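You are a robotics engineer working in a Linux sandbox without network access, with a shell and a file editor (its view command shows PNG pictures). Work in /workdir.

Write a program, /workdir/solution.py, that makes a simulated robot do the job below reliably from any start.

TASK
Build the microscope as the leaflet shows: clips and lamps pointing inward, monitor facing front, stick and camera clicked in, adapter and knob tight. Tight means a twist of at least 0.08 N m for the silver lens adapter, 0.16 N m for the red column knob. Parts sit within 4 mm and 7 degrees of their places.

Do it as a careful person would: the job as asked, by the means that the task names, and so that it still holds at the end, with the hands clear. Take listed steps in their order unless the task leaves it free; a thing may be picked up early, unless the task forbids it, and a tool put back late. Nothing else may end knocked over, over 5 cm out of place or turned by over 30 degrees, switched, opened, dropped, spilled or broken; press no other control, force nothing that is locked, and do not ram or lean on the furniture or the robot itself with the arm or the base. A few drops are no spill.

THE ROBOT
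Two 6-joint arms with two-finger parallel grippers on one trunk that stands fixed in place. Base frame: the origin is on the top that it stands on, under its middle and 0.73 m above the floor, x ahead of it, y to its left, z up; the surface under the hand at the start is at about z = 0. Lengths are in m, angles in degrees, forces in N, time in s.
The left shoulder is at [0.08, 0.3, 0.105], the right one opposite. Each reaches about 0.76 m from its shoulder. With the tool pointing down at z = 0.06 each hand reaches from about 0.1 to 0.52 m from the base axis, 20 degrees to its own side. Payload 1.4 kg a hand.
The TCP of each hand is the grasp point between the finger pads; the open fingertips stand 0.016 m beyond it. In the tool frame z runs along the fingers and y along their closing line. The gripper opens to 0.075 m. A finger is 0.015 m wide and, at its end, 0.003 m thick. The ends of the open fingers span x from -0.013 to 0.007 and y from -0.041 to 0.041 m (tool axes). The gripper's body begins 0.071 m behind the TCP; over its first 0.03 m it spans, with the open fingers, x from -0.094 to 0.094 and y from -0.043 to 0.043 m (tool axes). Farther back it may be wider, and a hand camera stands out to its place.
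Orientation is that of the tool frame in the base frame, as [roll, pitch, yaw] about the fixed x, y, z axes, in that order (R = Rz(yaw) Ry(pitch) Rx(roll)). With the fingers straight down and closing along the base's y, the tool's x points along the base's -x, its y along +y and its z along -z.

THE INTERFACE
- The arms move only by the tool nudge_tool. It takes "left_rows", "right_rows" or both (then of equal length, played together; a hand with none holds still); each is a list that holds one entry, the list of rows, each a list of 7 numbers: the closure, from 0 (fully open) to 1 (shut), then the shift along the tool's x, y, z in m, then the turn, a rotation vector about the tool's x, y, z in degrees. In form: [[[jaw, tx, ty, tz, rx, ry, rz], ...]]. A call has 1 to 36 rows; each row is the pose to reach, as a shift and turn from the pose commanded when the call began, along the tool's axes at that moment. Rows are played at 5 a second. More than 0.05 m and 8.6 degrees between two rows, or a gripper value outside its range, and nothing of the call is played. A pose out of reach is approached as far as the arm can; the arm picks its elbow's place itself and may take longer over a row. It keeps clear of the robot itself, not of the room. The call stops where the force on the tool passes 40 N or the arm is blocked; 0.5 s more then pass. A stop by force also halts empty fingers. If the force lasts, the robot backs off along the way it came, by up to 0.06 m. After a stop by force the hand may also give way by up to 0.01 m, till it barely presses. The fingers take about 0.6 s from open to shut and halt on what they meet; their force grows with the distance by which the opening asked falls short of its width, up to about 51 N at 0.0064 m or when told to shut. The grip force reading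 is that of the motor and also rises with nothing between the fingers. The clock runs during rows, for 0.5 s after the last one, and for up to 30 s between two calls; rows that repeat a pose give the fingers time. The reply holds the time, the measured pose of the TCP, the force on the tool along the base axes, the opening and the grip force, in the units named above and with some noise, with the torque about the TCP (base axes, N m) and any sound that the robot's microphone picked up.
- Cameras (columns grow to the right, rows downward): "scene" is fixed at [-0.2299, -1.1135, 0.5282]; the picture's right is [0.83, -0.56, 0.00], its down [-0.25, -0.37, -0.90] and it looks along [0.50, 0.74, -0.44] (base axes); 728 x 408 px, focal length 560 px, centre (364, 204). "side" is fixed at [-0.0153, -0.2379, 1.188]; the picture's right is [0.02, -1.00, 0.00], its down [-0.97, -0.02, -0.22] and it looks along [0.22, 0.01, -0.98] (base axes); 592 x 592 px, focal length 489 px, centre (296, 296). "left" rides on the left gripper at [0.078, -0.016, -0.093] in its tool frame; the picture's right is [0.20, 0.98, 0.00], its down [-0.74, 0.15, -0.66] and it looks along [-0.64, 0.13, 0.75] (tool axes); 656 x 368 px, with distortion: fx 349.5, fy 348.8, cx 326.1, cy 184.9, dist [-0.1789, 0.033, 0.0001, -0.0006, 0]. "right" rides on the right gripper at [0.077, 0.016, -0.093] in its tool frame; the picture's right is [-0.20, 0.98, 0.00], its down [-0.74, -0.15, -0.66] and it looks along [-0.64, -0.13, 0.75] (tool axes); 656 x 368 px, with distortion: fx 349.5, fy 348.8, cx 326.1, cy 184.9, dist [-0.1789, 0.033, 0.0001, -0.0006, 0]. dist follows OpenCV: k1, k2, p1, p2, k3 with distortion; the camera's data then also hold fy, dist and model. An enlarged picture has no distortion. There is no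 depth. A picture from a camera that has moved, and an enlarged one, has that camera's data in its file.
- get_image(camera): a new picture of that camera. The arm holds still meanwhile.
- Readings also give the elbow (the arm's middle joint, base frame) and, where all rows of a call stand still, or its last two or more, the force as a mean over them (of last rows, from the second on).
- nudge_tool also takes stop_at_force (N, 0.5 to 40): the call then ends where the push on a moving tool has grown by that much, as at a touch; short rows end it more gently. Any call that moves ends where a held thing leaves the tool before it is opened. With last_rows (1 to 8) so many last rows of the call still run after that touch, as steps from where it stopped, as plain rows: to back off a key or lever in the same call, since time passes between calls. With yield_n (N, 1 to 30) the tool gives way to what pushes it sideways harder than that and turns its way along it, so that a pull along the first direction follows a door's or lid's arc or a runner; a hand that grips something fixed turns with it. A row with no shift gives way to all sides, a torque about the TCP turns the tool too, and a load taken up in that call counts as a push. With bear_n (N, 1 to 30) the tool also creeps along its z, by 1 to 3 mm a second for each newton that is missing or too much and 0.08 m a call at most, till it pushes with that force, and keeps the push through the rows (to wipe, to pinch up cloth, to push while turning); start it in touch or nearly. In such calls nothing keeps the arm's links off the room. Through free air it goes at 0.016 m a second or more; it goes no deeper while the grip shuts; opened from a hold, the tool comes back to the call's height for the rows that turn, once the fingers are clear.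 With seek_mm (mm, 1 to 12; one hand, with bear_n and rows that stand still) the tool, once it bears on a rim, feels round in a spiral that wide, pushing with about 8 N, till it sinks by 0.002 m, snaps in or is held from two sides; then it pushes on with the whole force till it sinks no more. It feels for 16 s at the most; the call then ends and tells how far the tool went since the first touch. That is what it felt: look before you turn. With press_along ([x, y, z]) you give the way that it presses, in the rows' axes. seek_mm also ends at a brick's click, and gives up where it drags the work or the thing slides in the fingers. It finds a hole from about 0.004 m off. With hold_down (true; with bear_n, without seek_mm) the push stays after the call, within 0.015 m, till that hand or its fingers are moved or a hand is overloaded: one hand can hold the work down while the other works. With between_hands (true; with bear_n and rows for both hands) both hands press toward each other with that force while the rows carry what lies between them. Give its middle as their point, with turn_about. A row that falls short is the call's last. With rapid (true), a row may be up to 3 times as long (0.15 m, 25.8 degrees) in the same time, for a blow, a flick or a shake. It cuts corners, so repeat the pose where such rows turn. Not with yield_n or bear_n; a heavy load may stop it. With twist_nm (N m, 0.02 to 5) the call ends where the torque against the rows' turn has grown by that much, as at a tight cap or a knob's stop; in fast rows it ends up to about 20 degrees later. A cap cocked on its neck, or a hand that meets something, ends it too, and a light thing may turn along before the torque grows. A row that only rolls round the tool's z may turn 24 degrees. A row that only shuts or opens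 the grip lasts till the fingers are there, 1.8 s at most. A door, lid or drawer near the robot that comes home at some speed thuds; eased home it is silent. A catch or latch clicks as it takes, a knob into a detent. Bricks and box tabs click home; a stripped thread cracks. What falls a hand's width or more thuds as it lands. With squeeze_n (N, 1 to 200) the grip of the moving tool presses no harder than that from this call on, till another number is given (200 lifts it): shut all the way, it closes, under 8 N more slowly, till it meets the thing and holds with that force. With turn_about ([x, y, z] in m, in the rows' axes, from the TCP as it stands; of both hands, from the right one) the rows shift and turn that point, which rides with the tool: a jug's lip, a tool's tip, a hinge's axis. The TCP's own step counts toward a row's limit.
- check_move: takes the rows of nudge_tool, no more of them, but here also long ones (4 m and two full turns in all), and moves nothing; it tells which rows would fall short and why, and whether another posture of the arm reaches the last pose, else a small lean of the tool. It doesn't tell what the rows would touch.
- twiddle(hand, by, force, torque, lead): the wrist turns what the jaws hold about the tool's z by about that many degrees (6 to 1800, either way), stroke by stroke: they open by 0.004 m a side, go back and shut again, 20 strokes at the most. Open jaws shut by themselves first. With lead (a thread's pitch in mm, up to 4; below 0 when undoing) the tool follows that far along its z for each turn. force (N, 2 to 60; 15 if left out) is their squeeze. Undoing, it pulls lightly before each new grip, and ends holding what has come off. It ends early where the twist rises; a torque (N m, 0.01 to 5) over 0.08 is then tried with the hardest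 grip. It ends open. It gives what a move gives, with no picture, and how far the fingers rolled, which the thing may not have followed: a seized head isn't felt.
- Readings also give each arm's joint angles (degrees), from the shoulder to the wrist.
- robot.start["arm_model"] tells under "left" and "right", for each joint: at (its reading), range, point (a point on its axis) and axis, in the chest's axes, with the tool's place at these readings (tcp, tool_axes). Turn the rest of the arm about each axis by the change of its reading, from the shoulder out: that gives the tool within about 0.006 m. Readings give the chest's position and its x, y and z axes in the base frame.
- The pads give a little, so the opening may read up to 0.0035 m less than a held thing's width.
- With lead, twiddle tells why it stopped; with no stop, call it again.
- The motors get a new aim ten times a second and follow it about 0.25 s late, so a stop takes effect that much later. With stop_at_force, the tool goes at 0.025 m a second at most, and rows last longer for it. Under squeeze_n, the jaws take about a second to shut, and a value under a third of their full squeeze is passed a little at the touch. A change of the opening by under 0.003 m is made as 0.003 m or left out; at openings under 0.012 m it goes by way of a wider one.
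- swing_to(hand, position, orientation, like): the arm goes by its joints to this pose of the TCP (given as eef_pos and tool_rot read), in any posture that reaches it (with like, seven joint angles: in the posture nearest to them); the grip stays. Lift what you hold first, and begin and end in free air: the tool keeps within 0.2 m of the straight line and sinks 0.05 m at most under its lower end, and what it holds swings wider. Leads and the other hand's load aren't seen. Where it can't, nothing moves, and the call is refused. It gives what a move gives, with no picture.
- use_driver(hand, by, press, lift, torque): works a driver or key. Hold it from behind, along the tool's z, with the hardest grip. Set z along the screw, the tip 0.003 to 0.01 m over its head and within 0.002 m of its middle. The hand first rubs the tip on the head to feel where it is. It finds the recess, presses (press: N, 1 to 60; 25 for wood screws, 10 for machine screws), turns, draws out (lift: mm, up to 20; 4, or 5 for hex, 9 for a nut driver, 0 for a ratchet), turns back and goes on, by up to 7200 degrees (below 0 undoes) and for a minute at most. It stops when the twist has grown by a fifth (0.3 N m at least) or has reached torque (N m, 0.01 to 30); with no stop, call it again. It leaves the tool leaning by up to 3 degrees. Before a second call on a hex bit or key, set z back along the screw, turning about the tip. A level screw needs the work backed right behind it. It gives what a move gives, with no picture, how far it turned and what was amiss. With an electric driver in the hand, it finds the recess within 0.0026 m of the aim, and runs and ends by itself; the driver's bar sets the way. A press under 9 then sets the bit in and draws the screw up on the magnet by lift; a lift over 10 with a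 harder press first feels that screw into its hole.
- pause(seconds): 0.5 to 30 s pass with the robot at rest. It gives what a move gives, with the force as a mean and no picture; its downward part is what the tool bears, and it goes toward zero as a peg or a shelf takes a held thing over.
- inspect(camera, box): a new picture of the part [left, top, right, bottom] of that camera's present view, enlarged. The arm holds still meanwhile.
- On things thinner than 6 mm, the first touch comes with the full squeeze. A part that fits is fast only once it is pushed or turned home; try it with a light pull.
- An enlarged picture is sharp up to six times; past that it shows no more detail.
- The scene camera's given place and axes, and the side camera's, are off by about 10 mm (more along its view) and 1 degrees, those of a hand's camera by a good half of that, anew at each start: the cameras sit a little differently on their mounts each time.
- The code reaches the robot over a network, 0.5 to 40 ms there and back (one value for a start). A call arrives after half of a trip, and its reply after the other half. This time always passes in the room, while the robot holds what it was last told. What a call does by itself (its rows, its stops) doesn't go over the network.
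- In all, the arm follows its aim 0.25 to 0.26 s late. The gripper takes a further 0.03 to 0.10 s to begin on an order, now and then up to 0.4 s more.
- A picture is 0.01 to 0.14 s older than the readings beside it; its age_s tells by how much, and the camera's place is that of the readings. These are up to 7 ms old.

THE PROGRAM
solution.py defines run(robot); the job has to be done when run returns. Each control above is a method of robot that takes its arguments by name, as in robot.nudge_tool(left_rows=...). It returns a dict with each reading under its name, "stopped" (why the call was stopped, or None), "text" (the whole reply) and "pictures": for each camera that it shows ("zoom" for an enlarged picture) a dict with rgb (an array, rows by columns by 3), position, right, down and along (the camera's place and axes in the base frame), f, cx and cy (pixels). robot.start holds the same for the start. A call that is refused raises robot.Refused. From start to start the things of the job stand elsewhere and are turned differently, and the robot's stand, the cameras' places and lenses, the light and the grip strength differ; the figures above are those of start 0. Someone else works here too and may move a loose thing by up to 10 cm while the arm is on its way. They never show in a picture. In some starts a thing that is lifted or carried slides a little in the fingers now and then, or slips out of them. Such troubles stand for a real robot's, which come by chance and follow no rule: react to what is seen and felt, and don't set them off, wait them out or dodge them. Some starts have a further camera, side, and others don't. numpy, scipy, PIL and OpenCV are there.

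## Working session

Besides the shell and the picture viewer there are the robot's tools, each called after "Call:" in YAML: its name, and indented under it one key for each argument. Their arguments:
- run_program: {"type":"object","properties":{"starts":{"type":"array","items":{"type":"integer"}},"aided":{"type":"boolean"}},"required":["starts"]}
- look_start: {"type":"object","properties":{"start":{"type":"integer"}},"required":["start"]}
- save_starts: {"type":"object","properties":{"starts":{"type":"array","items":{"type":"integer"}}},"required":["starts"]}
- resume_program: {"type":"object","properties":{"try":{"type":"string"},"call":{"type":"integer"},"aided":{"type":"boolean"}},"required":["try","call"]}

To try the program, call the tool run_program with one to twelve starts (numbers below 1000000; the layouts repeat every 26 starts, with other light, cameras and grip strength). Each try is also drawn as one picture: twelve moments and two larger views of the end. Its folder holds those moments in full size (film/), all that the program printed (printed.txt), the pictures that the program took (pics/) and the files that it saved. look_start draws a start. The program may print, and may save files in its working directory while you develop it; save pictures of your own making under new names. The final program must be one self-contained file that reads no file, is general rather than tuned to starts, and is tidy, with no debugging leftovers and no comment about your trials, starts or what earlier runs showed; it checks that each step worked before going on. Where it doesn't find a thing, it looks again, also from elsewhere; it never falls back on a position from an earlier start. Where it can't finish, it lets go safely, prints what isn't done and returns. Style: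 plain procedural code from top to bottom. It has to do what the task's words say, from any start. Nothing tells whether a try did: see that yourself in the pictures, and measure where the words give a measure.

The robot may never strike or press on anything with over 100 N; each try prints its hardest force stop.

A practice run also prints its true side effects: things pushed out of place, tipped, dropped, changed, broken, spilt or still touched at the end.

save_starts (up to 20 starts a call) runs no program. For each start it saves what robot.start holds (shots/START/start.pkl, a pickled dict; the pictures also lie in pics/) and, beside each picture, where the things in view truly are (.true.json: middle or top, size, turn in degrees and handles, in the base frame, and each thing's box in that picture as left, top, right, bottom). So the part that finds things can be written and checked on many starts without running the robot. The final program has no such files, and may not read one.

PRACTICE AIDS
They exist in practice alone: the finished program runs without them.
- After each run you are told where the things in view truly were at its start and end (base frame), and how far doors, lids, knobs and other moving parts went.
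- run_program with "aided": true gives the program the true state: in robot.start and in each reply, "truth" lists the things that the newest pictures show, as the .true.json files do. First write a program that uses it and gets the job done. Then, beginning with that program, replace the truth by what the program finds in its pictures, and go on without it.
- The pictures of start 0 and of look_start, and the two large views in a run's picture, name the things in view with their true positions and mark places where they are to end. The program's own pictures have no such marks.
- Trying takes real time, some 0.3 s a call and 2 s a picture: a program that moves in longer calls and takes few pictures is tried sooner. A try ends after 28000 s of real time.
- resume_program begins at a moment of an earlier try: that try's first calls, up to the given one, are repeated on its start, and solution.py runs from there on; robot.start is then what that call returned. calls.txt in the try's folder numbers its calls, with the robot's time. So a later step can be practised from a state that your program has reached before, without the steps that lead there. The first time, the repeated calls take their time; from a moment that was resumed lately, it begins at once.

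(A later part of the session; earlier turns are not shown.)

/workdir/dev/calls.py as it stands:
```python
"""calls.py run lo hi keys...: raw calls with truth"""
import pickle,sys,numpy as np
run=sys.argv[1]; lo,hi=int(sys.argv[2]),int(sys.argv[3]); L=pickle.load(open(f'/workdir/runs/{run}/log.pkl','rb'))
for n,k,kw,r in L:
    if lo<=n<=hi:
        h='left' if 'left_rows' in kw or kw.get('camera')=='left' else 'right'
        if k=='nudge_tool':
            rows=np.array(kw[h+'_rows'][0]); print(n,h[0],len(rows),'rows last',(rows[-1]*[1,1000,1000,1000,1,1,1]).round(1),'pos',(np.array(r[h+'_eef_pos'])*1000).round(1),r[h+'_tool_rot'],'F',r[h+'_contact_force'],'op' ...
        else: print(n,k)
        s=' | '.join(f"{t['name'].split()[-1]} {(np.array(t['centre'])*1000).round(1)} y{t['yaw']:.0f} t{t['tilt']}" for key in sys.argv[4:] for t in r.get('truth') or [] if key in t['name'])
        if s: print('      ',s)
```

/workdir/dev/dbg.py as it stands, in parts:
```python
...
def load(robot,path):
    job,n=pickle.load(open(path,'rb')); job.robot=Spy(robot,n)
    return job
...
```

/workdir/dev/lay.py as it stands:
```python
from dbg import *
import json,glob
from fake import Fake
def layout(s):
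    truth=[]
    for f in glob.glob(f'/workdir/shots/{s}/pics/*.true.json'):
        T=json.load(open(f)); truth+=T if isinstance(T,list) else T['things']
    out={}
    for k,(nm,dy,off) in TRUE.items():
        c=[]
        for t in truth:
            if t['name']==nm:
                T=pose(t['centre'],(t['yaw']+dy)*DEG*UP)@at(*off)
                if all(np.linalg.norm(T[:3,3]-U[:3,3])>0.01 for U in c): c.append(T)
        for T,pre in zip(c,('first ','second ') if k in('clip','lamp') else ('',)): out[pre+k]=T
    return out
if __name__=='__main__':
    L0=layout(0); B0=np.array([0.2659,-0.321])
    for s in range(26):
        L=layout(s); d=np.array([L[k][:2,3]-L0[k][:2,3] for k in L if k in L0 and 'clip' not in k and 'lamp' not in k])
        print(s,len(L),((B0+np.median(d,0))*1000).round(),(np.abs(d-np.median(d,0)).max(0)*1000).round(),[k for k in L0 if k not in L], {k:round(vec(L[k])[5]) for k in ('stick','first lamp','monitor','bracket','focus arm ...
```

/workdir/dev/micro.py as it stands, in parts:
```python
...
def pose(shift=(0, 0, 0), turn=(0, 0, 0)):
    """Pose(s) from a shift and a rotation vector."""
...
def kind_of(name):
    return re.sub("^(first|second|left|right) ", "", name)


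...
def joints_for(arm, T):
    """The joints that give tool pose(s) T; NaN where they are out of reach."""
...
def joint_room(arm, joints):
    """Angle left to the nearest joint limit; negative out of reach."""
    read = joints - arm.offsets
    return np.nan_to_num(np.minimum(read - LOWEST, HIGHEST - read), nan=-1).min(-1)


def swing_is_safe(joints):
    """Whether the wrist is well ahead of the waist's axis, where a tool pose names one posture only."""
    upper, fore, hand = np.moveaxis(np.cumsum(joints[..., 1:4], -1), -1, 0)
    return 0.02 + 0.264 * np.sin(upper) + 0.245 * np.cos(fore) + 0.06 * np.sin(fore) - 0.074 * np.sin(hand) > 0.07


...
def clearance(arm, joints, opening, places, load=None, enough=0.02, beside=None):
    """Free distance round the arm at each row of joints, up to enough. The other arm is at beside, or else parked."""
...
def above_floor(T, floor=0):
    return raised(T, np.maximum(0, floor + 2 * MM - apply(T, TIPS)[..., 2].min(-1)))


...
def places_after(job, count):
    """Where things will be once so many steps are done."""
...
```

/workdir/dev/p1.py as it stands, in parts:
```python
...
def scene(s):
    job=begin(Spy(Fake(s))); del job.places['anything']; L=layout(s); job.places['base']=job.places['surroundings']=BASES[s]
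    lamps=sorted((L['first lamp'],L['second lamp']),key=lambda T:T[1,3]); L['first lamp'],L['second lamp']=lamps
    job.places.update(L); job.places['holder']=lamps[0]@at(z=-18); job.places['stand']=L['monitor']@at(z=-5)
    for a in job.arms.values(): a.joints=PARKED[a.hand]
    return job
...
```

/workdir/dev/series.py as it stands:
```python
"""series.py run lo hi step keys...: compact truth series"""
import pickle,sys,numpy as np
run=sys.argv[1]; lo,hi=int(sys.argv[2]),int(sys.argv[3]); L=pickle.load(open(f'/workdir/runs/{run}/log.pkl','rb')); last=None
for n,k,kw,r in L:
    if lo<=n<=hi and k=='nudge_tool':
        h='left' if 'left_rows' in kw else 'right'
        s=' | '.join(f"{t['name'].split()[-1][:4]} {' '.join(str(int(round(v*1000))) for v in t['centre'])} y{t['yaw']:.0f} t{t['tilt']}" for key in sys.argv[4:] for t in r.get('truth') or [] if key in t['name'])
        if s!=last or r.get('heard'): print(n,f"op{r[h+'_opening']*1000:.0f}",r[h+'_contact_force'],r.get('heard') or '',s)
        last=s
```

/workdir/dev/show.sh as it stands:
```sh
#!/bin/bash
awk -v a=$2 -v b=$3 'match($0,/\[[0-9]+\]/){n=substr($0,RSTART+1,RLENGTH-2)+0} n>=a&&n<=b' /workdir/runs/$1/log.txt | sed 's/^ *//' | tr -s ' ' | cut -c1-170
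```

```bash
cd /workdir; python3 dev/series.py 028_start5 540 552 focus zoom adapter camera "long col" plate | cut -c1-260; python3 dev/series.py 028_start1 964 986 focus zoom adapter "long col" plate | cut -c1-260;  python3 dev/series.py 030_start5 546 590 focus zoom camera "long col" plate | cut -c1-260
```

```text
540 op41 [-0.9, 0.3, -0.9]  arm 335 -270 111 y-90 t2 | lens 291 -269 112 y-25 t2 | adap 290 -269 164 y-10 t2 | came 288 -268 196 y34 t2 | slee 385 -270 59 y-90 t0 | plat 291 -270 25 y-90 t0
541 op41 [1.8, 1.3, 1.1]  arm 335 -270 111 y-90 t2 | lens 291 -270 112 y-26 t2 | adap 289 -270 164 y-11 t2 | came 288 -269 190 y34 t1 | slee 385 -270 59 y-90 t0 | plat 291 -270 25 y-90 t0
542 op41 [0.5, -0.1, 9.9]  arm 335 -270 111 y-90 t2 | lens 291 -270 111 y-26 t2 | adap 289 -270 163 y-11 t2 | came 288 -269 189 y34 t1 | slee 385 -270 59 y-90 t0 | plat 291 -270 25 y-90 t0
543 op41 [-0.1, -0.2, 13.1]  arm 335 -270 111 y-90 t2 | lens 291 -270 111 y-26 t2 | adap 289 -270 163 y-11 t2 | came 288 -269 188 y34 t1 | slee 385 -270 59 y-90 t0 | plat 291 -270 25 y-90 t0
544 op41 [-0.7, -0.2, 16.7]  arm 335 -270 110 y-90 t2 | lens 291 -270 111 y-26 t2 | adap 289 -269 163 y-11 t2 | came 288 -269 188 y34 t1 | slee 385 -270 59 y-90 t0 | plat 291 -270 25 y-90 t0
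545 op41 [-0.2, -0.1, 18.1] snap arm 335 -270 110 y-90 t2 | lens 291 -270 111 y-26 t2 | adap 289 -269 163 y-11 t2 | came 288 -269 187 y34 t1 | slee 385 -270 59 y-90 t0 | plat 291 -270 25 y-90 t0
546 op41 [-2.1, -0.9, 3.2]  arm 335 -270 111 y-90 t2 | lens 291 -270 112 y-25 t2 | adap 289 -269 164 y-11 t2 | came 289 -269 188 y34 t1 | slee 385 -270 59 y-90 t0 | plat 291 -270 25 y-90 t0
547 op52 [-1.7, 0.3, 0.9]  arm 336 -268 113 y-92 t0 | lens 293 -267 116 y-18 t1 | adap 292 -268 168 y-3 t1 | came 291 -268 193 y42 t1 | slee 386 -270 59 y-90 t0 | plat 293 -269 25 y-90 t0
548 op52 [-1.7, -0.7, -3.3] pop arm 337 -270 111 y-90 t2 | lens 293 -270 112 y-5 t2 | adap 292 -270 164 y9 t2 | came 292 -271 191 y61 t3 | slee 387 -270 59 y-90 t0 | plat 293 -269 25 y-90 t0
551 op46 [-1.3, 1.5, -1.8]  arm 337 -270 111 y-90 t2 | lens 293 -270 112 y-5 t2 | adap 292 -270 164 y9 t2 | came 291 -269 190 y64 t2 | slee 387 -270 59 y-90 t0 | plat 293 -269 25 y-90 t0
964 op34 [-2.9, -1.6, -0.2]  arm 284 180 111 y-90 t2 | lens 240 181 112 y-11 t1 | adap 239 182 166 y130 t1 | slee 334 180 59 y-91 t0 | plat 241 179 25 y-90 t0
965 op34 [-2.8, -2.8, -0.5]  arm 284 180 111 y-90 t2 | lens 240 181 112 y-11 t1 | adap 239 182 166 y115 t1 | slee 334 180 59 y-91 t0 | plat 241 179 25 y-90 t0
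966 op34 [-0.3, -0.8, -0.2]  arm 284 180 111 y-90 t2 | lens 240 181 112 y-11 t1 | adap 240 182 166 y115 t1 | slee 334 180 59 y-91 t0 | plat 241 179 25 y-90 t0
967 op45 [-1.0, 0.0, 0.0]  arm 284 180 111 y-90 t2 | lens 241 179 113 y-35 t2 | adap 239 180 167 y88 t2 | slee 333 179 59 y-90 t0 | plat 241 179 25 y-90 t0
968 op45 [-0.1, 4.0, -3.8]  arm 284 180 111 y-90 t2 | lens 241 180 112 y-25 t2 | adap 239 180 166 y97 t2 | slee 334 180 59 y-90 t0 | plat 241 180 25 y-90 t0
969 op34 [0.1, 2.1, 0.6]  arm 284 180 111 y-90 t1 | lens 240 180 112 y-25 t3 | adap 238 181 167 y98 t3 | slee 334 180 59 y-90 t0 | plat 241 180 25 y-90 t0
970 op34 [0.7, -3.0, 2.4]  arm 284 180 111 y-90 t2 | lens 240 180 112 y-27 t2 | adap 238 181 166 y58 t2 | slee 334 180 59 y-90 t0 | plat 241 180 25 y-90 t0
971 op34 [-0.7, -3.8, 2.0]  arm 284 180 111 y-91 t2 | lens 240 181 112 y-27 t2 | adap 239 181 166 y17 t2 | slee 334 180 59 y-90 t0 | plat 241 180 25 y-90 t0
972 op34 [-2.3, -1.4, 0.6]  arm 284 180 111 y-91 t2 | lens 240 181 112 y-28 t2 | adap 239 182 166 y-23 t2 | slee 334 180 59 y-90 t0 | plat 241 180 25 y-90 t0
973 op34 [-2.8, -2.7, -0.1]  arm 284 180 111 y-91 t2 | lens 240 181 112 y-28 t2 | adap 239 182 166 y-38 t2 | slee 334 180 59 y-90 t0 | plat 241 180 25 y-90 t0
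974 op34 [-2.4, -0.9, 0.7]  arm 284 180 111 y-90 t2 | lens 240 181 112 y-28 t2 | adap 240 182 166 y-38 t2 | slee 334 180 59 y-90 t0 | plat 241 180 25 y-90 t0
975 op46 [-0.3, -0.4, 1.1]  arm 284 180 111 y-90 t2 | lens 241 180 112 y-24 t2 | adap 239 179 166 y-36 t2 | slee 334 180 59 y-90 t0 | plat 241 180 25 y-90 t0
976 op46 [-0.4, 2.9, -2.4]  arm 284 180 111 y-90 t2 | lens 241 180 112 y-23 t2 | adap 240 179 166 y-35 t2 | slee 334 180 59 y-90 t0 | plat 241 180 25 y-90 t0
977 op34 [0.0, 0.7, -0.3]  arm 284 180 111 y-90 t1 | lens 240 181 113 y-26 t2 | adap 239 181 167 y-45 t2 | slee 334 180 59 y-90 t0 | plat 241 180 25 y-90 t0
978 op34 [1.8, -3.2, 4.0]  arm 284 180 111 y-90 t2 | lens 240 180 112 y-28 t2 | adap 238 180 166 y-85 t2 | slee 334 180 59 y-90 t0 | plat 241 180 25 y-90 t0
979 op34 [-1.1, -1.8, 0.1]  arm 284 180 111 y-90 t2 | lens 240 181 112 y-28 t2 | adap 238 181 166 y-125 t2 | slee 334 180 59 y-90 t0 | plat 241 180 25 y-90 t0
980 op34 [-3.1, -2.9, 0.1]  arm 284 180 111 y-91 t2 | lens 240 181 112 y-28 t2 | adap 238 182 166 y-165 t3 | slee 334 180 59 y-90 t0 | plat 241 180 25 y-90 t0
981 op34 [-3.0, -3.6, 0.1]  arm 284 180 111 y-91 t2 | lens 240 181 112 y-27 t2 | adap 239 182 166 y180 t2 | slee 334 180 59 y-90 t0 | plat 241 180 25 y-90 t0
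982 op34 [-2.5, -1.1, 0.4]  arm 284 180 111 y-90 t2 | lens 241 181 112 y-27 t2 | adap 239 182 166 y180 t2 | slee 334 180 59 y-90 t0 | plat 241 180 25 y-90 t0
983 op46 [-0.1, -1.1, 0.2]  arm 284 180 112 y-90 t1 | lens 240 180 115 y5 t1 | adap 240 181 168 y-146 t1 | slee 334 179 59 y-90 t0 | plat 241 180 25 y-90 t0
984 op46 [-0.8, 3.5, -3.5]  arm 285 180 111 y-90 t2 | lens 241 180 112 y-29 t2 | adap 240 180 165 y-179 t2 | slee 334 179 59 y-90 t0 | plat 241 179 25 y-90 t0
985 op35 [-0.6, 0.7, -1.0]  arm 285 180 111 y-91 t1 | lens 241 181 113 y-39 t2 | adap 240 182 166 y167 t2 | slee 334 179 59 y-90 t0 | plat 241 179 25 y-90 t0
986 op35 [1.1, -3.6, 2.5]  arm 285 180 111 y-90 t2 | lens 241 180 112 y-39 t1 | adap 240 181 166 y127 t1 | slee 334 179 59 y-90 t0 | plat 241 179 25 y-90 t0Traceback (most recent call last):
  File "/workdir/dev/series.py", line 3, in <module>
    run=sys.argv[1]; lo,hi=int(sys.argv[2]),int(sys.argv[3]); L=pickle.load(open(f'/workdir/runs/{run}/log.pkl','rb')); last=None
                                                                            ~~~~^^^^^^^^^^^^^^^^^^^^^^^^^^^^^^^^^^^^^
FileNotFoundError: [Errno 2] No such file or directory: '/workdir/runs/030_start5/log.pkl'
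```

```bash
cd /workdir; cat dev/p1.py; cat dev/fake.py; cat dev/sub.py dev/build.sh; python3 -c "
import pickle;B=pickle.load(open('dev/bases.pkl','rb'));print(type(B));print(B)" | cut -c1-1500
```

```text
from lay import *
BASES=pickle.load(open('/workdir/dev/bases.pkl','rb'))
def scene(s):
    job=begin(Spy(Fake(s))); del job.places['anything']; L=layout(s); job.places['base']=job.places['surroundings']=BASES[s]
    lamps=sorted((L['first lamp'],L['second lamp']),key=lambda T:T[1,3]); L['first lamp'],L['second lamp']=lamps
    job.places.update(L); job.places['holder']=lamps[0]@at(z=-18); job.places['stand']=L['monitor']@at(z=-5)
    for a in job.arms.values(): a.joints=PARKED[a.hand]
    return job
if __name__=='__main__':
  for s in map(int,sys.argv[1:]):
    job=scene(s); t=time.time(); line=f'{s:2d} '
    for st in LEAFLET:
        for name,k in shut_in(job):
            p=plan_moves(job,name,LEAFLET[k],places_after(job,k)); line+=f'[{name[:3]} {words(p)}]'
            if np.isfinite(p.cost): job.places[name]=p.move.place
        goal=job.places[st.parent]@st.seat
        p=min((plan_moves(job,n,st) for n in waiting(job,st)),key=lambda p:p.cost); name=p.name
        line+=st.kind[:3]+(' '+words(p) if p.cost>0.25 else '')
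        if p.move and not p.move.taker and np.isfinite(p.cost): job.places[name]=p.move.place; line+=' '+words(plan_moves(job,name,st))
        line+='|'; job.places[name]=goal; job.done.append(name)
    print(line,round(time.time()-t),__import__('resource').getrusage(0).ru_maxrss//1024,flush=True)
from dbg import *
class Fake:
    Refused=Exception
    def __init__(s,n):
        s.start=pickle.load(open(f'/workdir/shots/{n}/start.pkl','rb')); s.r=dict(s.start)
    def nudge_tool(s,**kw):
        for h in SHOULDERS:
            if h+'_rows' in kw:
                rows=np.array(kw[h+'_rows'][0]); T=pose(rows[:,1:4],rows[:,4:]*DEG); D=to_vector(inv(np.concatenate([[np.eye(4)],T[:-1]]))@T)
                assert len(rows)<=36 and np.linalg.norm(D[:,:3],axis=1).max()<0.05 and np.linalg.norm(D[:,3:],axis=1).max()<8.6*DEG,D
                T=read_pose(s.r,h)@T[-1]; s.r[h+'_eef_pos']=T[:3,3]; s.r[h+'_tool_rot']=Rotation.from_matrix(T[:3,:3]).as_euler('xyz',degrees=True); s.r[h+'_opening']=0.075*(1-rows[-1,0])
        return dict(s.r,text='')
if __name__=='__main__':
  for n in (0,1,5,20):
    job=begin(Spy(Fake(n))); t=time.time()
    for arm in job.arms.values(): rise(arm)
    for arm in job.arms.values():
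        make_room(arm); o=viewpoints(arm,np.array([0.35,0.1*np.sign(SHOULDERS[arm.hand][1]),0]),0.35,0.55); travel(arm,o[0]); print(len(o),time.time()-t)
    for y in (-0.25,0.1,-0.08):
        arm=nearer_arm(job,np.array([0.28,y,0])); print(arm.hand,len(viewpoints(arm,np.array([0.28,y,0]),0.3,0.48)))
    del job.places['anything']; job.places['base']=job.places['surroundings']=job.places['loose parts']=at(260,-310)
    for arm in job.arms.values():
        make_room(arm); o=viewpoints(arm,np.array([0.27,-0.31,0.04]),0.24,0.44); print(arm.hand,len(o),o.std(0)/DEG,time.time()-t)
        for q in o[:5]: travel(arm,q)
    print(time.time()-t,job.robot.n)
def sub(p,*pairs):
    p='/workdir/'+p; s=open(p).read()
    for a,b in pairs:
        assert a in s,(p,a); s=s.replace(a,b)
    open(p,'w').write(s)
def between(p,a,b,new):
    """replace text from marker a up to (not including) marker b"""
    p='/workdir/'+p; s=open(p).read(); i=s.index(a); j=s.index(b,i+1) if b else len(s)
    open(p,'w').write(s[:i]+new+s[j:])
#!/bin/bash
cat /workdir/src/[0-9]*.py > /workdir/dev/micro.py
<class 'dict'>
{0: array([[ 0.9999956 ,  0.00296758,  0.        ,  0.26701345],
       [-0.00296758,  0.9999956 ,  0.        , -0.31586956],
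       [ 0.        ,  0.        ,  1.        ,  0.        ],
       [ 0.        ,  0.        ,  0.        ,  1.        ]]), 1: array([[ 9.99999953e-01, -3.05303951e-04,  0.00000000e+00,
         2.64210473e-01],
       [ 3.05303951e-04,  9.99999953e-01,  0.00000000e+00,
         1.88085709e-01],
       [ 0.00000000e+00,  0.00000000e+00,  1.00000000e+00,
        -0.00000000e+00],
       [ 0.00000000e+00,  0.00000000e+00,  0.00000000e+00,
         1.00000000e+00]]), 2: array([[ 0.99999016, -0.00443696,  0.        ,  0.26782937],
       [ 0.00443696,  0.99999016,  0.        , -0.3234348 ],
       [ 0.        ,  0.        ,  1.        ,  0.        ],
       [ 0.        ,  0.        ,  0.        ,  1.        ]]), 3: array([[ 0.99999225, -0.00393688,  0.        ,  0.26763917],
       [ 0.00393688,  0.99999225,  0.        , -0.31614894],
       [ 0.        ,  0.        ,  1.        ,  0.        ],
       [ 0.        ,  0.        ,  0.        ,  1.        ]]), 4: array([[ 0.99996806,  0.00799193,  0.        ,  0.26534856],
       [-0.00799193,  0.99996806,  0.        , -0.31506861],
       [ 0.        ,  0.        ,  1.        ,  0.        ],
       [ 0.        ,  0.        ,  0.        ,  1.        ]]), 5: array([[ 0.99999594,  0.00284905,  0.        ,  0.31309648],
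       [-0.00284905,  0.99999594,  0.        , -0.26450081],
       [ 0.        ,  0.        ,  1.        ,  0.        ],
       [ 0.        ,  0.        ,  0.        ,  1.        ]]), 6: array([[ 0.99999873,  0.00159469,  0.        ,  0.26896891],
       [-0.00159469,  0.99999873,  0.        , -0.32268562],
       [ 0.        ,  0.        ,  1.        ,  0.        ],
       [ 0.        ,  0.        ,  0.        ,  1.        ]]), 7: array([[ 9.99999925e-01, -3.88061122e-04,  0.00000000e+00,
         2.66669798e-01],
       [ 3.88061122e-04,  9.99999925e-01,  0.00000000e+00,
        -3.24238205e-01],
       [ 0.00000000e+00,  0.00000000e+00,  1.00000000e+00,
         0.00000000e+00],
       [ 0.00000000e+00,  0.00000000e+00,  0.00000000e+00,
         1.00000000e+00]]), 8: array([[ 0.99999631,  0.00271557,  0.        ,  0.27006158],
       [-0.00271557,  0.99999631,  0.        , -0.31161839],
       [ 0.        ,  0.        ,  1.        , -0.        ],
       [ 0.        ,  0.        ,  0.        ,  1.        ]]), 9: array([[ 0.99999691,  0.00248539,  0.        ,  0.26549868],
       [-0.00248539,  0.99999691,  0.        , -0.31631325],
       [ 0.        ,  0.        ,  1.        , -0.        ],
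       [ 0.        ,  0.        ,  0.        ,  1.        ]]), 10: array([[ 0.99999784,  0.00207622,  0.        ,  0.31811822],
       [-0.00207622,  0.99999784,  0.        , -0.06537036],
       [ 0.        ,  0.        ,  1.        ,  0.        ],
       [ 0.        ,  0.        ,  0.        ,  1.        ]]), 11: array([[ 0.99999696,  0.00246774,  0.        ,  0.31815184],
       [-0.00246774,  0.99999696,  0.        , -0.31419561],
       [ 0.        ,  0.        ,  1.        ,  0.        ],
       [ 0.        ,  0.        ,  0.        ,  1.        ]]), 12: array([[ 9.99999680e-01, -7.99663781e-04,  0.00000000e+00,
         2.69775906e-01],
       [ 7.99663781e-04,  9.99999680e-01,  0.00000000e+00,
        -3.13309306e-01],
       [ 0.00000000e+00,  0.00000000e+00,  1.00000000e+00,
         0.00000000e+00],
       [ 0.00000000e+00,  0.00000000e+00,  0.00000000e+00,
         1.00000000e+00]]), 13: array([[ 0.99987914, -0.01554666,  0.        ,  0.26806788],
       [ 0.01554666,  0.99987914,  0.        , -0.32219506],
       [ 0.        ,  0.        ,  1.        ,  0.        ],
       [ 0.        ,  0.        ,  0.        ,  1.        ]]), 14: array([[ 9.99999814e-01,  6.10654202e-04,  0.00000000e+00,
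         2.68074962e-01],
       [-6.10654202e-04,  9.99999814e-01,  0.00000000e+00,
        -3.21946700e-01],
       [ 0.00000000e+00,  0.00000000e+00,  1.00000000e+00,
         0.00000000e+00],
       [ 0.00000000e+00,  0.00000000e+00,  0.00000000e+00,
         1.00000000e+00]]), 15: array([[ 0.99999146,  0.00413241,  0.        ,  0.26468611],
       [-0.00413241,  0.99999146,  0.        , -0.3153428 ],
       [ 0.        ,  0.        ,  1.        ,  0.        ],
       [ 0.        ,  0.        ,  0.        ,  1.        ]]), 16: array([[ 0.99987906, -0.01555188,  0.        ,  0.27130566],
       [ 0.01555188,  0.99987906,  0.        , -0.3244661 ],
       [ 0.        ,  0.        ,  1.        ,  0.        ],
       [ 0.        ,  0.        ,  0.        ,  1.        ]]), 17: array([[ 0.99999798,  0.00200831,  0.        ,  0.26829844],
       [-0.00200831,  0.99999798,  0.        , -0.31365526],
       [ 0.        ,  0.        ,  1.        , -0.        ],
       [ 0.        ,  0.        ,  0.        ,  1.        ]]), 18: array([[ 0.99999918, -0.00128295,  0.        ,  0.31783628],
       [ 0.00128295,  0.99999918,  0.        , -0.06662204],
       [ 0.        ,  0.        ,  1.        , -0.        ],
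       [ 0.        ,  0.        ,  0.        ,  1.        ]]), 19: array([[ 0.99997288, -0.00736465,  0.        ,  0.26762755],
       [ 0.00736465,  0.99997288,  0.        , -0.32512841],
       [ 0.        ,  0.        ,  1.        ,  0.        ],
       [ 0.        ,  0.        ,  0.        ,  1.        ]]), 20: array([[ 0.99994905, -0.01009424,  0.        ,  0.31778814],
       [ 0.01009424,  0.99994905,  0.        , -0.07586013],
       [ 0.        ,  0.        ,  1.        ,  0.        ],
       [ 0.        ,  0.        ,  0.        ,  1.        ]]), 21: array([[ 0.99996506,  0.00835969,  0.        ,  0.31565564],
       [-0.00835969,  0.99996506,  0.        , -0.0611766 ],
       [ 0.        ,  0.        ,  1.        , -0.        ],
       [ 0.        ,  0.        ,  0.        ,  1.        ]]), 22: array([[ 0.99997353,  0.00727655,  0.        ,  0.26644545],
       [-0.00727655,  0.99997353,  0.        , -0.31078523],
       [ 0.        ,  0.        ,  1.        , -0.        ],
       [ 0.        ,  0.        ,  0.        ,  1.        ]]), 23: array([[ 0.99999609, -0.00279747,  0.        ,  0.27111489],
       [ 0.00279747,  0.99999609,  0.        , -0.31299505],
       [ 0.        ,  0.        ,  1.        , -0.        ],
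       [ 0.        ,  0.        ,  0.        ,  1.        ]]), 24: array([[ 9.99999977e-01,  2.13983196e-04,  0.00000000e+00,
         2.68659677e-01],
       [-2.13983196e-04,  9.99999977e-01,  0.00000000e+00,
        -3.23462390e-01],
       [ 0.00000000e+00,  0.00000000e+00,  1.00000000e+00,
         0.00000000e+00],
       [ 0.00000000e+00,  0.00000000e+00,  0.00000000e+00,
         1.00000000e+00]]), 25: array([[ 0.99998338, -0.00576588,  0.        ,  0.26932299],
       [ 0.00576588,  0.99998338,  0.        , -0.32339462],
       [ 0.        ,  0.        ,  1.        ,  0.        ],
       [ 0.        ,  0.        ,  0.        ,  1.        ]])}
```

```bash
cd /workdir/dev; cat > w1.py <<'E'
from p1 import *
rng=np.random.default_rng(0)
for s in (0,5,11,10,1):
    job=scene(s)
    for count in (11,15):
      places=places_after(job,count)
      for side in (1,-1):
        name=[n for n in places if 'clip' in n and (inv(places['base'])@places[n])[1,3]*side>0][0]
        others={k:v for k,v in places.items() if k!=name and (count==15 or k in places and (kind_of(k) not in ('short sleeve','bracket','knob','monitor')))}
        N=20000; az=rng.uniform(0,360,N); tilt=rng.uniform(-80,80,N); lean=rng.uniform(-25,25,N)
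        G=pose((0,0,0.009),np.outer(az*DEG,UP))@pose(turn=np.outer(lean*DEG,(1,0,0)))@pose(turn=np.outer(tilt*DEG,(0,1,0)))@FINGERS_DOWN@pose(-PAD-(0,0,0.002))
        T=above_floor(places['base']@at(STAGE_X,side*PIN_Y,30)@G,0.030)
        out=''
        for arm in job.arms.values():
            q=joints_for(arm,T); ok=np.flatnonzero(joint_room(arm,q)>2*DEG); ok=ok[swing_is_safe(q[ok])]
            c=clearance(arm,q[ok],21,others,enough=0.01) if len(ok) else np.zeros(0)
            for lim in (8,25):
                sel=np.abs(lean[ok])<lim
                if sel.any():
                    b=ok[sel][c[sel].argmax()]; out+=f' {arm.hand[0]}:{c[sel].max()*1000:.1f} (az {az[b]:.0f} t {tilt[b]:.0f} l {lean[b]:.0f}; {(c[sel]>0.002).sum()})'
        print(s,count,side,out,flush=True)
E
python3 w1.py
```

```text
0 11 1  l:3.7 (az 263 t -55 l 2; 16) l:3.7 (az 263 t -55 l 2; 16) r:1.5 (az 75 t 9 l -6; 0) r:1.9 (az 162 t 39 l 10; 0)
0 11 -1  l:-18.2 (az 315 t -62 l 6; 0) l:-14.1 (az 313 t -65 l 11; 0) r:4.2 (az 194 t 32 l -1; 23) r:4.2 (az 194 t 32 l -1; 26)
0 15 1  l:3.4 (az 269 t -56 l -0; 17) l:3.4 (az 269 t -56 l -0; 18) r:1.4 (az 78 t 3 l -7; 0) r:2.2 (az 164 t 35 l 10; 1)
0 15 -1  l:-18.8 (az 280 t -70 l 1; 0) l:-11.0 (az 302 t -59 l 21; 0) r:3.9 (az 190 t 34 l -3; 15) r:3.9 (az 190 t 34 l -3; 18)
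5 11 1  l:4.5 (az 172 t 27 l 1; 21) l:4.5 (az 172 t 27 l 1; 31) r:2.5 (az 163 t 47 l 1; 1) r:2.5 (az 163 t 47 l 1; 3)
5 11 -1  l:-9.3 (az 333 t -62 l 6; 0) l:-4.4 (az 315 t -60 l 22; 0) r:2.3 (az 80 t -47 l 4; 1) r:2.4 (az 351 t -57 l 11; 2)
5 15 1  l:4.5 (az 177 t 27 l 2; 26) l:4.5 (az 177 t 27 l 2; 33) r:1.4 (az 163 t 49 l -1; 0) r:2.2 (az 9 t -55 l -12; 3)
5 15 -1  l:-10.8 (az 332 t -66 l 7; 0) l:-2.8 (az 325 t -60 l 16; 0) r:1.2 (az 73 t -48 l 3; 0) r:2.4 (az 352 t -58 l 10; 3)
11 11 1  l:3.6 (az 275 t -53 l -1; 23) l:3.6 (az 275 t -53 l -1; 24) r:2.4 (az 286 t -47 l -5; 1) r:2.4 (az 286 t -47 l -5; 3)
11 11 -1  l:-16.1 (az 319 t -68 l 7; 0) l:-11.7 (az 301 t -61 l 22; 0) r:1.7 (az 200 t 48 l -0; 0) r:2.5 (az 350 t -57 l 10; 1)
11 15 1  l:3.5 (az 274 t -54 l -0; 17) l:3.5 (az 274 t -54 l -0; 18) r:2.2 (az 285 t -48 l -4; 2) r:2.5 (az 7 t -59 l -10; 5)
11 15 -1  l:-17.8 (az 317 t -66 l 6; 0) l:-6.9 (az 305 t -62 l 25; 0) r:2.3 (az 205 t 33 l 4; 1) r:2.5 (az 360 t -62 l 9; 4)
10 11 1  l:4.2 (az 181 t 30 l 0; 60) l:4.2 (az 181 t 30 l 0; 64) r:3.4 (az 176 t 28 l 7; 8) r:3.4 (az 176 t 28 l 7; 13)
10 11 -1  l:3.0 (az 196 t 46 l -3; 10) l:3.4 (az 183 t 23 l -8; 23) r:3.7 (az 96 t -43 l -1; 31) r:3.7 (az 96 t -43 l -1; 33)
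10 15 1  l:3.7 (az 184 t 36 l 1; 45) l:3.7 (az 184 t 36 l 1; 49) r:3.9 (az 174 t 25 l 6; 10) r:3.9 (az 174 t 25 l 6; 20)
10 15 -1  l:4.2 (az 186 t 23 l -4; 9) l:4.2 (az 186 t 23 l -4; 21) r:3.0 (az 167 t 39 l 1; 16) r:3.0 (az 167 t 39 l 1; 19)
1 11 1  l:3.6 (az 192 t 35 l 0; 18) l:3.6 (az 192 t 35 l 0; 19) r:-5.4 (az 195 t 28 l 2; 0) r:-3.8 (az 31 t -45 l -15; 0)
1 11 -1  l:4.0 (az 182 t 26 l -5; 13) l:4.0 (az 182 t 26 l -5; 22) r:4.1 (az 179 t 32 l -1; 56) r:4.1 (az 179 t 32 l -1; 69)
1 15 1  l:3.4 (az 278 t -51 l -1; 21) l:3.4 (az 278 t -51 l -1; 24) r:-4.4 (az 194 t 28 l 4; 0) r:-2.4 (az 36 t -45 l -19; 0)
1 15 -1  l:3.7 (az 193 t 25 l -6; 16) l:3.7 (az 193 t 25 l -6; 28) r:4.3 (az 181 t 29 l -1; 57) r:4.3 (az 181 t 29 l -1; 70)
```

```bash
cd /workdir; ls runs/028_start20 runs/028_start4 | head -80; cat runs/028_start4/printed.txt | head -30; head -5 runs/028_start4/calls.txt; python3 - <<'E'
import pickle,collections
for run in ('028_start1','028_start4','028_start5','028_start20'):
    L=pickle.load(open(f'/workdir/runs/{run}/log.pkl','rb'))
    print(run,collections.Counter((k,str(r.get('heard'))) for n,k,kw,r in L))
    print([(n,r['heard']) for n,k,kw,r in L if r.get('heard')])
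print([ (k,list(r.keys())) for n,k,kw,r in L if k=='inspect'][0]); print([r['text'] for n,k,kw,r in L if k=='inspect'][0])
E
```

```text
runs/028_start20:
before0.pkl
before1.pkl
before10.pkl
before11.pkl
before12.pkl
before13.pkl
before14.pkl
before2.pkl
before3.pkl
before4.pkl
before5.pkl
before6.pkl
before7.pkl
before8.pkl
before9.pkl
calls.txt
film
film.png
fits
held0.pkl
held1.pkl
held10.pkl
held11.pkl
held12.pkl
held13.pkl
held14.pkl
held2.pkl
held3.pkl
held4.pkl
held5.pkl
held6.pkl
held7.pkl
held8.pkl
held9.pkl
log.pkl
log.txt
pics
pics.pkl
printed.txt
solution.py
surveyed.pkl
trouble124.pkl
trouble600.pkl

runs/028_start4:
before0.pkl
before1.pkl
before10.pkl
before11.pkl
before12.pkl
before13.pkl
before14.pkl
before2.pkl
before3.pkl
before4.pkl
before5.pkl
before6.pkl
before7.pkl
before8.pkl
before9.pkl
calls.txt
film
film.png
fits
held0.pkl
held1.pkl
held10.pkl
held11.pkl
held12.pkl
held13.pkl
held14.pkl
held2.pkl
held3.pkl
held4.pkl
held5.pkl
held6.pkl
held7.pkl
held8.pkl
held9.pkl
base [ 264.96 -319.35    0.      0.      0.      0.37]
[362] >> Fitting the focus arm: no free way was found.
[372] found again focus arm [ 226. -504.    1.    0.   -0.    7.] err=[0.6 1.3 0.9] tilt=[-0. -0.] yaw=0.5
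[712] >> Fitting the bracket: the arm met something on its way.
[722] found again bracket [ 360. -501.   -0.   -0.   -0.  -59.] err=[ 1.   0.7 -0. ] tilt=[-0.1  0.1] yaw=-0.1
[1032] >> The microscope is built.
real s 2627 in calls 2457 cpu 142 MB 639
1 3.4 s nudge_tool
2 6.6 s nudge_tool
3 10.3 s nudge_tool
4 13.5 s nudge_tool
5 14.8 s nudge_tool
028_start1 Counter({('nudge_tool', 'None'): 1108, ('inspect', 'None'): 302, ('get_image', 'None'): 3, ('nudge_tool', 'snap'): 2})
[(767, 'snap'), (1089, 'snap')]
028_start4 Counter({('nudge_tool', 'None'): 798, ('inspect', 'None'): 230, ('nudge_tool', 'snap'): 2, ('get_image', 'None'): 2, ('nudge_tool', 'thud'): 1})
[(268, 'snap'), (656, 'snap'), (712, 'thud')]
028_start5 Counter({('nudge_tool', 'None'): 450, ('inspect', 'None'): 168, ('get_image', 'None'): 10, ('nudge_tool', 'snap'): 2, ('nudge_tool', 'pop'): 1})
[(225, 'snap'), (545, 'snap'), (548, 'pop')]
028_start20 Counter({('nudge_tool', 'None'): 766, ('inspect', 'None'): 218, ('get_image', 'None'): 2, ('nudge_tool', 'snap'): 2})
[(247, 'snap'), (592, 'snap')]
('inspect', ['stopped', 'text', '0.94 times; it has an f, cx and cy of its own', 'truth'])
0.94 times; it has an f, cx and cy of its own
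```

```bash
cd /workdir; ls runs/028_start4/pics | head -20; ls runs/028_start4/pics | wc -l; tail -3 runs/028_start4/calls.txt; grep ===== runs/028_start4/log.txt; grep ===== runs/027_start10/log.txt; ls -la --time-style=full-iso runs/027_start10 | head; python3 dev/calls.py 028_start4 705 713 bracket | cut -c1-250;  python3 dev/calls.py 028_start20 117 125 plate | cut -c1-250; dev/show.sh 028_start5 575 600
```

```text
000_left.json
000_left.png
000_right.json
000_right.png
000_scene.json
000_scene.png
000_side.json
000_side.png
008_zoom.json
008_zoom.png
014_zoom.json
014_zoom.png
020_zoom.json
020_zoom.png
022_zoom.json
022_zoom.png
025_zoom.json
025_zoom.png
028_zoom.json
028_zoom.png
472
1031 1750.9 s inspect
1032 1751.1 s inspect
1033 1756.4 s nudge_tool
===== plate 244.3 289
===== clip 322.6 362
===== clip 357.4 406
===== stick 398.0 464
===== lamp 525.7 647
===== lamp 559.5 697
===== long sleeve 600.9 760
===== focus arm 657.5 857
===== lens 727.6 945
===== adapter 793.1 1059
===== camera 1024.0 1422
===== short sleeve 1137.9 1589
===== bracket 1186.9 1652
===== knob 1320.3 1820
===== monitor 1708.7 2561
total 1180
drwxr-xr-x  4 agent agent    4096 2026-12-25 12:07:46.647601326 +0000 .
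drwxr-xr-x 43 agent agent    4096 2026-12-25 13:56:51.023914188 +0000 ..
-rw-r--r--  1 agent agent   10615 1970-01-01 00:00:00.000000000 +0000 calls.txt
-rw-r--r--  1 agent agent   98545 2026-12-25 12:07:40.343601025 +0000 checks.pkl
drwxr-xr-x  2 agent agent    4096 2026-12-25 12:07:46.623601325 +0000 film
-rw-r--r--  1 agent agent 1067431 1970-01-01 00:00:00.000000000 +0000 film.png
drwxr-xr-x  2 agent agent    4096 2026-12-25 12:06:51.498705391 +0000 pics
-rw-r--r--  1 agent agent       4 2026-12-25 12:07:40.343601025 +0000 printed.txt
-rw-r--r--  1 agent agent    1086 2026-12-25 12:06:51.159123245 +0000 solution.py
705 r 1 rows last [ 0.5 -0.8  1.  -1.3 -0.2 -0.2 -0. ] pos [ 373.2 -562.5   21.3] [179.3, -8.7, 88.9] F [-3.0, 3.1, -1.3] op 0.04   t 1202.9
       bracket [ 375. -567.   11.] y-88 t0
706 r 1 rows last [ 0.5 -1.  -0.9 -0.1 -0.3  0.3 -0. ] pos [ 373.1 -563.2   21.5] [179.2, -8.7, 88.9] F [-3.1, 2.5, -1.3] op 0.04   t 1203.6
       bracket [ 375. -567.   11.] y-88 t0
707 r 1 rows last [ 0.5  0.7 -0.   0.6  0.   0.2  0.1] pos [ 372.8 -564.1   21.4] [179.1, -8.8, 88.8] F [-1.5, 1.8, -0.1] op 0.04   t 1204.4
       bracket [ 375. -567.   11.] y-88 t0
708 r 3 rows last [1. 0. 0. 0. 0. 0. 0.] pos [ 372.7 -564.1   21.4] [179.1, -8.8, 88.7] F [0.4, -0.1, 1.0] op 0.0232   t 1205.7
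       bracket [ 375. -567.   11.] y-88 t0
709 inspect
       bracket [ 375. -567.   11.] y-88 t0
710 r 7 rows last [  1.    5.9   2.6 -36.8  -0.8  -0.8  -0.1] pos [ 373.8 -562.3   45.8] [179.3, -8.9, 88.9] F [-0.8, -0.3, -3.3] op 0.0232   t 1207.9
       bracket [ 375. -566.   35.] y-88 t0
711 inspect
       bracket [ 375. -566.   35.] y-88 t0
712 r 29 rows last [   1.   586.3   36.3 -113.1  -30.9    5.7  -53.4] pos [ 394.4 -553.4  154.7] [169.3, -0.7, 89.5] F [-0.8, 0.0, 0.0] op 0.0 stopped in row 5 (right hand): the held thing left the tool; the commanded pose is now the measured one thu
       bracket [ 392. -557.   11.] y-59 t0
713 get_image
       bracket [ 392. -557.   11.] y-59 t0
117 r 1 rows last [ 0.  -0.6 -0.  -3.4  0.4 -0.4 -0.3] pos [215.5 135.7  20.5] [179.9, 3.9, -60.2] F [2.2, 4.3, 1.5] op 0.0712   t 287.9
       plate [222. 127.   5.] y-63 t0
118 r 1 rows last [ 0.   0.3  0.5  0.5 -0.1  0.1  0. ] pos [215.5 135.6  20.5] [179.9, 3.9, -60.2] F [1.9, 2.8, 2.8] op 0.0712   t 288.6
       plate [222. 127.   5.] y-63 t0
119 r 1 rows last [ 0.  -0.1  0.1  0.  -0.  -0.   0. ] pos [215.5 135.6  20.5] [179.9, 3.9, -60.2] F [1.5, 3.8, 1.8] op 0.0712   t 289.3
       plate [222. 127.   5.] y-63 t0
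120 r 1 rows last [ 0.  -0.1  0.1  0.  -0.  -0.   0. ] pos [215.5 135.6  20.5] [179.9, 3.9, -60.2] F [2.1, 2.9, 2.5] op 0.0712   t 290.0
       plate [222. 127.   5.] y-63 t0
121 r 1 rows last [ 0.  -0.1  0.1  0.  -0.  -0.   0. ] pos [215.4 135.7  20.6] [179.9, 3.9, -60.2] F [2.7, 5.7, 2.6] op 0.0712   t 290.8
       plate [222. 127.   5.] y-63 t0
122 r 3 rows last [1. 0. 0. 0. 0. 0. 0.] pos [215.1 135.4  20.9] [179.9, 4.0, -60.1] F [1.2, 2.7, 1.7] op 0.0552   t 292.1
       plate [222. 127.   5.] y-63 t0
123 inspect
       plate [222. 127.   5.] y-63 t0
124 r 6 rows last [  1.    1.5  -0.4 -27.   -0.6   0.7   0.1] pos [215.9 134.1  45.7] [179.6, 3.9, -60.2] F [1.2, 1.3, 0.1] op 0.0 stopped in row 6 (right hand): the held thing left the tool; the commanded pose is now the measured one  t 293.8
       plate [221. 126.   5.] y-63 t0
125 get_image
       plate [221. 126.   5.] y-63 t0
[575] r short sleeve 0.71 d=[-0.4 0. 1.1 0.1 -0.1 -0. ] err=[-0.4 1.1 -0.2] tilt=[ 0.3 -0.3] yaw=0.6
[575] r short sleeve 0.71 d=[-0.4 0. 1.1 0.1 -0.2 -0. ] err=[-0.4 1.1 -0.2] tilt=[ 0.3 -0.3] yaw=0.6
[575] load True [-0. -0.1 -1.2 -0.1 -0.1 0.1]
[575] close_on r tool [412.19 86.96 41.3 ] q [ 45. 51. -37. -34. -13. -29.] F [-1.0, -1.1, 0.7] M [0.02, -0.04, 0.0] open 29.3 t 994.5
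[577] r short sleeve 0.72 d=[-0.1 -0.2 0.2 0.1 0. -0. ] err=[-0. 1.4 -0.9] tilt=[-0. -0.6] yaw=0.6
[577] r short sleeve 0.72 d=[-0.1 -0.2 0.2 0.1 -0. -0. ] err=[-0. 1.4 -0.8] tilt=[-0. -0.6] yaw=0.6
[577] load True [-0.1 -0.2 -1.4 -0.1 -0.1 0.1]
[577] saved held11
[579] r short sleeve 0.77 d=[-0.3 -0.6 -0.8 -0. 0.4 -0. ] err=[ 0.4 -1. -0.8] tilt=[0.5 0.1] yaw=0.2
[579] load True [ 0.2 -0.6 -0.7 0. 0.3 -0. ]
[580] r base 0.43 d=[ 0.1 -0.7 -0. -0. 0. -0. ] 
[582] wiped [ 4.1 0.5 53.9 -0. 0.2 -1.4] [-0.3, -0.8, -1.1] q [ 6. 3. -9. -17. 3. 6.]
[583] engage True [ 3.8 0.4 -16.1 -0.2 1.8 -1.3]
[584] to -1.5 [ 4.3 0.4 6.3 -0.1 1. -1. ] [0.2, -0.4, 4.0]
[586] wiped [ 4.1 -0.3 -1.1 -0. -0.3 -1. ] [3.6, 1.3, 3.5] q [ 5. -1. 8. -30. 3. 6.]
[587] to -1.5 [ 4.4 0.3 -0.8 -0. -0.4 -0.9] [-0.1, -1.2, 0.6]
[588] slide_home True [ 4. 0. -1.3 -0. -0.3 -1. ]
[592] r base 0.41 d=[-0.2 0.7 -0.2 0. 0. 0. ] 
[593] r short sleeve 0.40 d=[-0. -0.3 -0.1 -0.1 -0. -0.4] err=[-4.2 -0. -0.7] tilt=[0. 0.1] yaw=-0.3
[593] r short sleeve 0.48 d=[ 0.2 -0.5 1.8 -0.4 0.5 -0.7] err=[-4. -0.2 1.2] tilt=[0.6 0.3] yaw=-0.7
[593] on parent short sleeve [-0. -0.3 -0.1 -0.1 -0. -0.4]
[593] GAP short sleeve 0.11 err=[-4.1 -0.4 -0.4] tilt=[0. 0.] yaw=0.0
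===== bracket 1026.9 1396
[593] saved before12
[593] PLAN bracket 1.55 r-6>l+72
[597] r bracket 0.62 d=[ 2.2 1.5 -1.8 -0.1 -0.3 -0.3] err=[-0.7 -1.6 -1.6] tilt=[0.2 0.2] yaw=0.2
[599] r bracket 0.56 d=[ 0.1 -0.2 0.1 -0.1 -0.1 0.1] err=[-0.9 -1.8 -1.6] tilt=[0.4 0.3] yaw=0.3grep: runs/027_start10/log.txt: No such file or directory
```

```bash
cd /workdir; grep -h -i "reach" runs/028_*/log.txt | cut -c1-330 | head -30; grep -c -i "reach" runs/028_*/log.txt; dev/show.sh 028_start4 600 660 | grep -v "^\[[0-9]*\] [rl] " | head -70
```

```text
   [260]  left hand out of reach, approached as far as the arm can: row 3 (row 3: the arm would meet the robot's body; short by 0.006 m and 1.0 degrees)
   [261]  left hand out of reach, approached as far as the arm can: row 1 (row 1: the arm would meet the robot's body; short by 0.008 m and 2.0 degrees)
   [264]  left hand out of reach, approached as far as the arm can: row 4 (row 4: the arm would meet the robot's body; short by 0.007 m and 2.0 degrees)
   [267]  left hand out of reach, approached as far as the arm can: row 4 (row 4: the arm would meet the robot's body; short by 0.009 m and 2.0 degrees)
   [346]  left hand out of reach, approached as far as the arm can: row 7 (row 7: the arm would meet the robot's body; short by 0.006 m and 1.0 degrees)
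   [347]  left hand out of reach, approached as far as the arm can: row 1 (row 1: the arm would meet the robot's body; short by 0.006 m and 1.0 degrees)
   [350]  left hand out of reach, approached as far as the arm can: row 4 (row 4: the arm would meet the robot's body; short by 0.004 m and 1.0 degrees)
   [353]  left hand out of reach, approached as far as the arm can: row 4 (row 4: the arm would meet the robot's body; short by 0.005 m and 1.0 degrees)
   [652]  left hand out of reach, approached as far as the arm can: row 2 (row 2: the arm would meet the robot's body; short by 0.004 m and 1.0 degrees) stops so far: 2
   [653]  left hand out of reach, approached as far as the arm can: row 1 (row 1: the arm would meet the robot's body; short by 0.01 m and 2.0 degrees) stops so far: 2
   [654]  left hand out of reach, approached as far as the arm can: row 1 (row 1: the arm would meet the robot's body; short by 0.01 m and 2.0 degrees) stops so far: 2
   [655]  left hand out of reach, approached as far as the arm can: row 1 (row 1: the arm would meet the robot's body; short by 0.009 m and 2.0 degrees) stops so far: 2
   [656]  left hand out of reach, approached as far as the arm can: row 1 (row 1: the arm would meet the robot's body; short by 0.01 m and 2.0 degrees) stops so far: 2
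   [672]  left hand out of reach, approached as far as the arm can: row 2 (row 2: the arm would meet the robot's body; short by 0.004 m and 1.0 degrees) stops so far: 2
   [673]  left hand out of reach, approached as far as the arm can: row 1 (row 1: the arm would meet the robot's body; short by 0.009 m and 2.0 degrees) stops so far: 2
   [674]  left hand out of reach, approached as far as the arm can: row 1 (row 1: the arm would meet the robot's body; short by 0.01 m and 2.0 degrees) stops so far: 2
   [675]  left hand out of reach, approached as far as the arm can: row 1 (row 1: the arm would meet the robot's body; short by 0.009 m and 2.0 degrees) stops so far: 2
   [676]  left hand out of reach, approached as far as the arm can: row 1 (row 1: the arm would meet the robot's body; short by 0.009 m and 2.0 degrees) stops so far: 2
   [703]  left hand out of reach, approached as far as the arm can: row 1 (row 1: the arm would meet the robot's body; short by 0.007 m and 1.0 degrees) stops so far: 2
   [704]  left hand out of reach, approached as far as the arm can: row 1 (row 1: the arm would meet the robot's body; short by 0.01 m and 2.0 degrees) stops so far: 2
   [705]  left hand out of reach, approached as far as the arm can: row 1 (row 1: the arm would meet the robot's body; short by 0.01 m and 2.0 degrees) stops so far: 2
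   [706]  left hand out of reach, approached as far as the arm can: row 1 (row 1: the arm would meet the robot's body; short by 0.01 m and 2.0 degrees) stops so far: 2
   [707]  left hand out of reach, approached as far as the arm can: row 1 (row 1: the arm would meet the robot's body; short by 0.009 m and 2.0 degrees) stops so far: 2
   [738]  left hand out of reach, approached as far as the arm can: row 2 (row 2: the arm would meet the robot's body; short by 0.007 m and 2.0 degrees) stops so far: 2
   [739]  left hand out of reach, approached as far as the arm can: row 1 (row 1: the arm would meet the robot's body; short by 0.01 m and 2.0 degrees) stops so far: 2
   [740]  left hand out of reach, approached as far as the arm can: row 1 (row 1: the arm would meet the robot's body; short by 0.01 m and 2.0 degrees) stops so far: 2
   [741]  left hand out of reach, approached as far as the arm can: row 1 (row 1: the arm would meet the robot's body; short by 0.01 m and 2.0 degrees) stops so far: 2
   [742]  left hand out of reach, approached as far as the arm can: row 1 (row 1: the arm would meet the robot's body; short by 0.009 m and 2.0 degrees) stops so far: 2
   [767]  left hand out of reach, approached as far as the arm can: row 4 (row 4: the arm would meet the robot's body; short by 0.007 m and 2.0 degrees) heard: snap stops so far: 2
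   [218]  right hand out of reach, approached as far as the arm can: row 2 (row 2: the arm would meet the robot's body; short by 0.005 m and 1.0 degrees)
runs/028_start1/log.txt:29
runs/028_start20/log.txt:0
runs/028_start4/log.txt:14
runs/028_start5/log.txt:1
[600] load True [ 0.3 0.1 -0.4 -0.2 0.2 0.1]
[603] wiped [-3.2 1.8 6.3 0.4 0.2 -0.7] [-2.2, -0.9, 0.3] q [ -8. -34. 21. -12. -3. -7.]
[606] wiped [-3. 1. 6. 0.7 0.4 -0.8] [-2.0, 1.1, 0.9] q [ -9. -33. 21. -12. -4. -8.]
[607] engage True [-3.6 0.7 -3.6 0.7 0.7 -0.8]
[608] press 10 r tool [ 229.87 -319.27 196.62] q [-10. -33. 21. -12. -4. -8.] F [-0.2, -0.5, 6.0] M [-0.05, -0.17, 0.0] open 40.9 t 1058.7
[609] press 14 r tool [ 228.87 -319.55 195.91] q [-10. -33. 21. -11. -4. -9.] F [-0.7, 2.5, 11.0] M [-0.14, -0.15, -0.04] open 40.9 t 1060.1
[610] press 18 r tool [ 227.76 -319.68 194.84] q [-10. -33. 22. -11. -4. -8.] F [0.2, 0.6, 15.9] M [-0.1, -0.2, -0.02] open 40.9 t 1061.4
[611] press 22 r tool [ 226.48 -319.95 192.84] q [-10. -33. 22. -11. -4. -9.] F [-0.7, 0.5, 19.2] M [-0.09, -0.33, -0.02] open 40.9 t 1062.8
[612] press 26 r tool [ 225.58 -319.78 191.98] q [-10. -33. 22. -11. -4. -9.] F [-0.5, -0.5, 24.7] M [-0.17, -0.35, -0.01] open 40.9 t 1064.1
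[613] press 30 r tool [ 224.91 -321.14 191.12] q [-10. -33. 22. -11. -4. -9.] F [-0.5, 3.2, 27.8] M [-0.27, -0.31, -0.1] open 40.9 t 1065.4
[614] press 34 r tool [ 224.32 -320.74 190.51] q [-10. -33. 23. -11. -4. -9.] F [-0.9, 0.9, 30.8] M [-0.24, -0.27, -0.07] open 40.9 t 1066.8
[614] click_in False
[616] to 14.0 [-5.6 0.3 12. 1.4 1. -0.1] [-1.5, 2.2, -3.3]
[617] load True [ 0.2 0.1 0. 0.1 -1.7 -0.1]
[622] load True [ 0.2 0.2 -0.5 0.1 -1.7 -0.1]
[625] wiped [-6.6 0.2 8.7 -0. 1.3 -0.8] [-1.0, -1.2, -1.8] q [ -9. -31. 19. -10. -3. -8.]
[628] wiped [-4.4 0.5 7.2 -0.3 1. -0.8] [-0.5, -0.8, 0.0] q [ -9. -32. 20. -10. -3. -8.]
[631] wiped [-6.4 1.6 6.9 -0. 0.9 -0.9] [-1.6, -1.7, 1.7] q [ -9. -32. 20. -10. -3. -8.]
[633] engage False [-6.6 1.2 -2. -0.2 1. -0.9]
[635] to 14.0 [-7.6 3.7 14.2 -0.6 1.1 -0.4] [-0.3, -1.3, -4.8]
[636] load True [ 0.1 0.2 -0.5 0.1 -1.7 -0.1]
[641] load True [ 0.2 0.2 -0.6 0.1 -1.8 -0. ]
[642] clear_view left ('camera', 'adapter') 0.44
[646] on parent camera [-0. 1.5 0.2 0.2 0. -0. ]
[651] wiped [-1.6 1.4 6.8 0.2 0.4 -1.3] [0.5, -1.7, -1.2] q [ -9. -31. 20. -12. -3. -7.]
[652] engage True [-2.5 0.8 -4. 0. 1. -1.2]
[653] press 10 r tool [ 233.25 -319.25 192.06] q [ -8. -31. 21. -12. -3. -7.] F [1.0, -1.8, 7.4] M [0.0, -0.13, 0.09] open 40.9 t 1129.9
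[654] press 14 r tool [ 232.87 -319.77 190.19] q [ -9. -30. 21. -12. -3. -7.] F [1.8, -1.0, 10.4] M [-0.07, -0.09, -0.01] open 40.9 t 1131.2
[655] press 18 r tool [ 232.27 -319.61 188.27] q [ -9. -30. 21. -11. -3. -7.] F [-0.1, 0.2, 13.0] M [-0.01, -0.13, -0.02] open 40.9 t 1132.5
[656] heard: snap
[656] press 22 r tool [ 231.78 -320.93 186.63] q [ -9. -30. 22. -11. -2. -7.] F [-0.6, 1.1, 17.9] M [-0.04, -0.32, -0.08] open 40.9 t 1133.9
[656] click_in True
```

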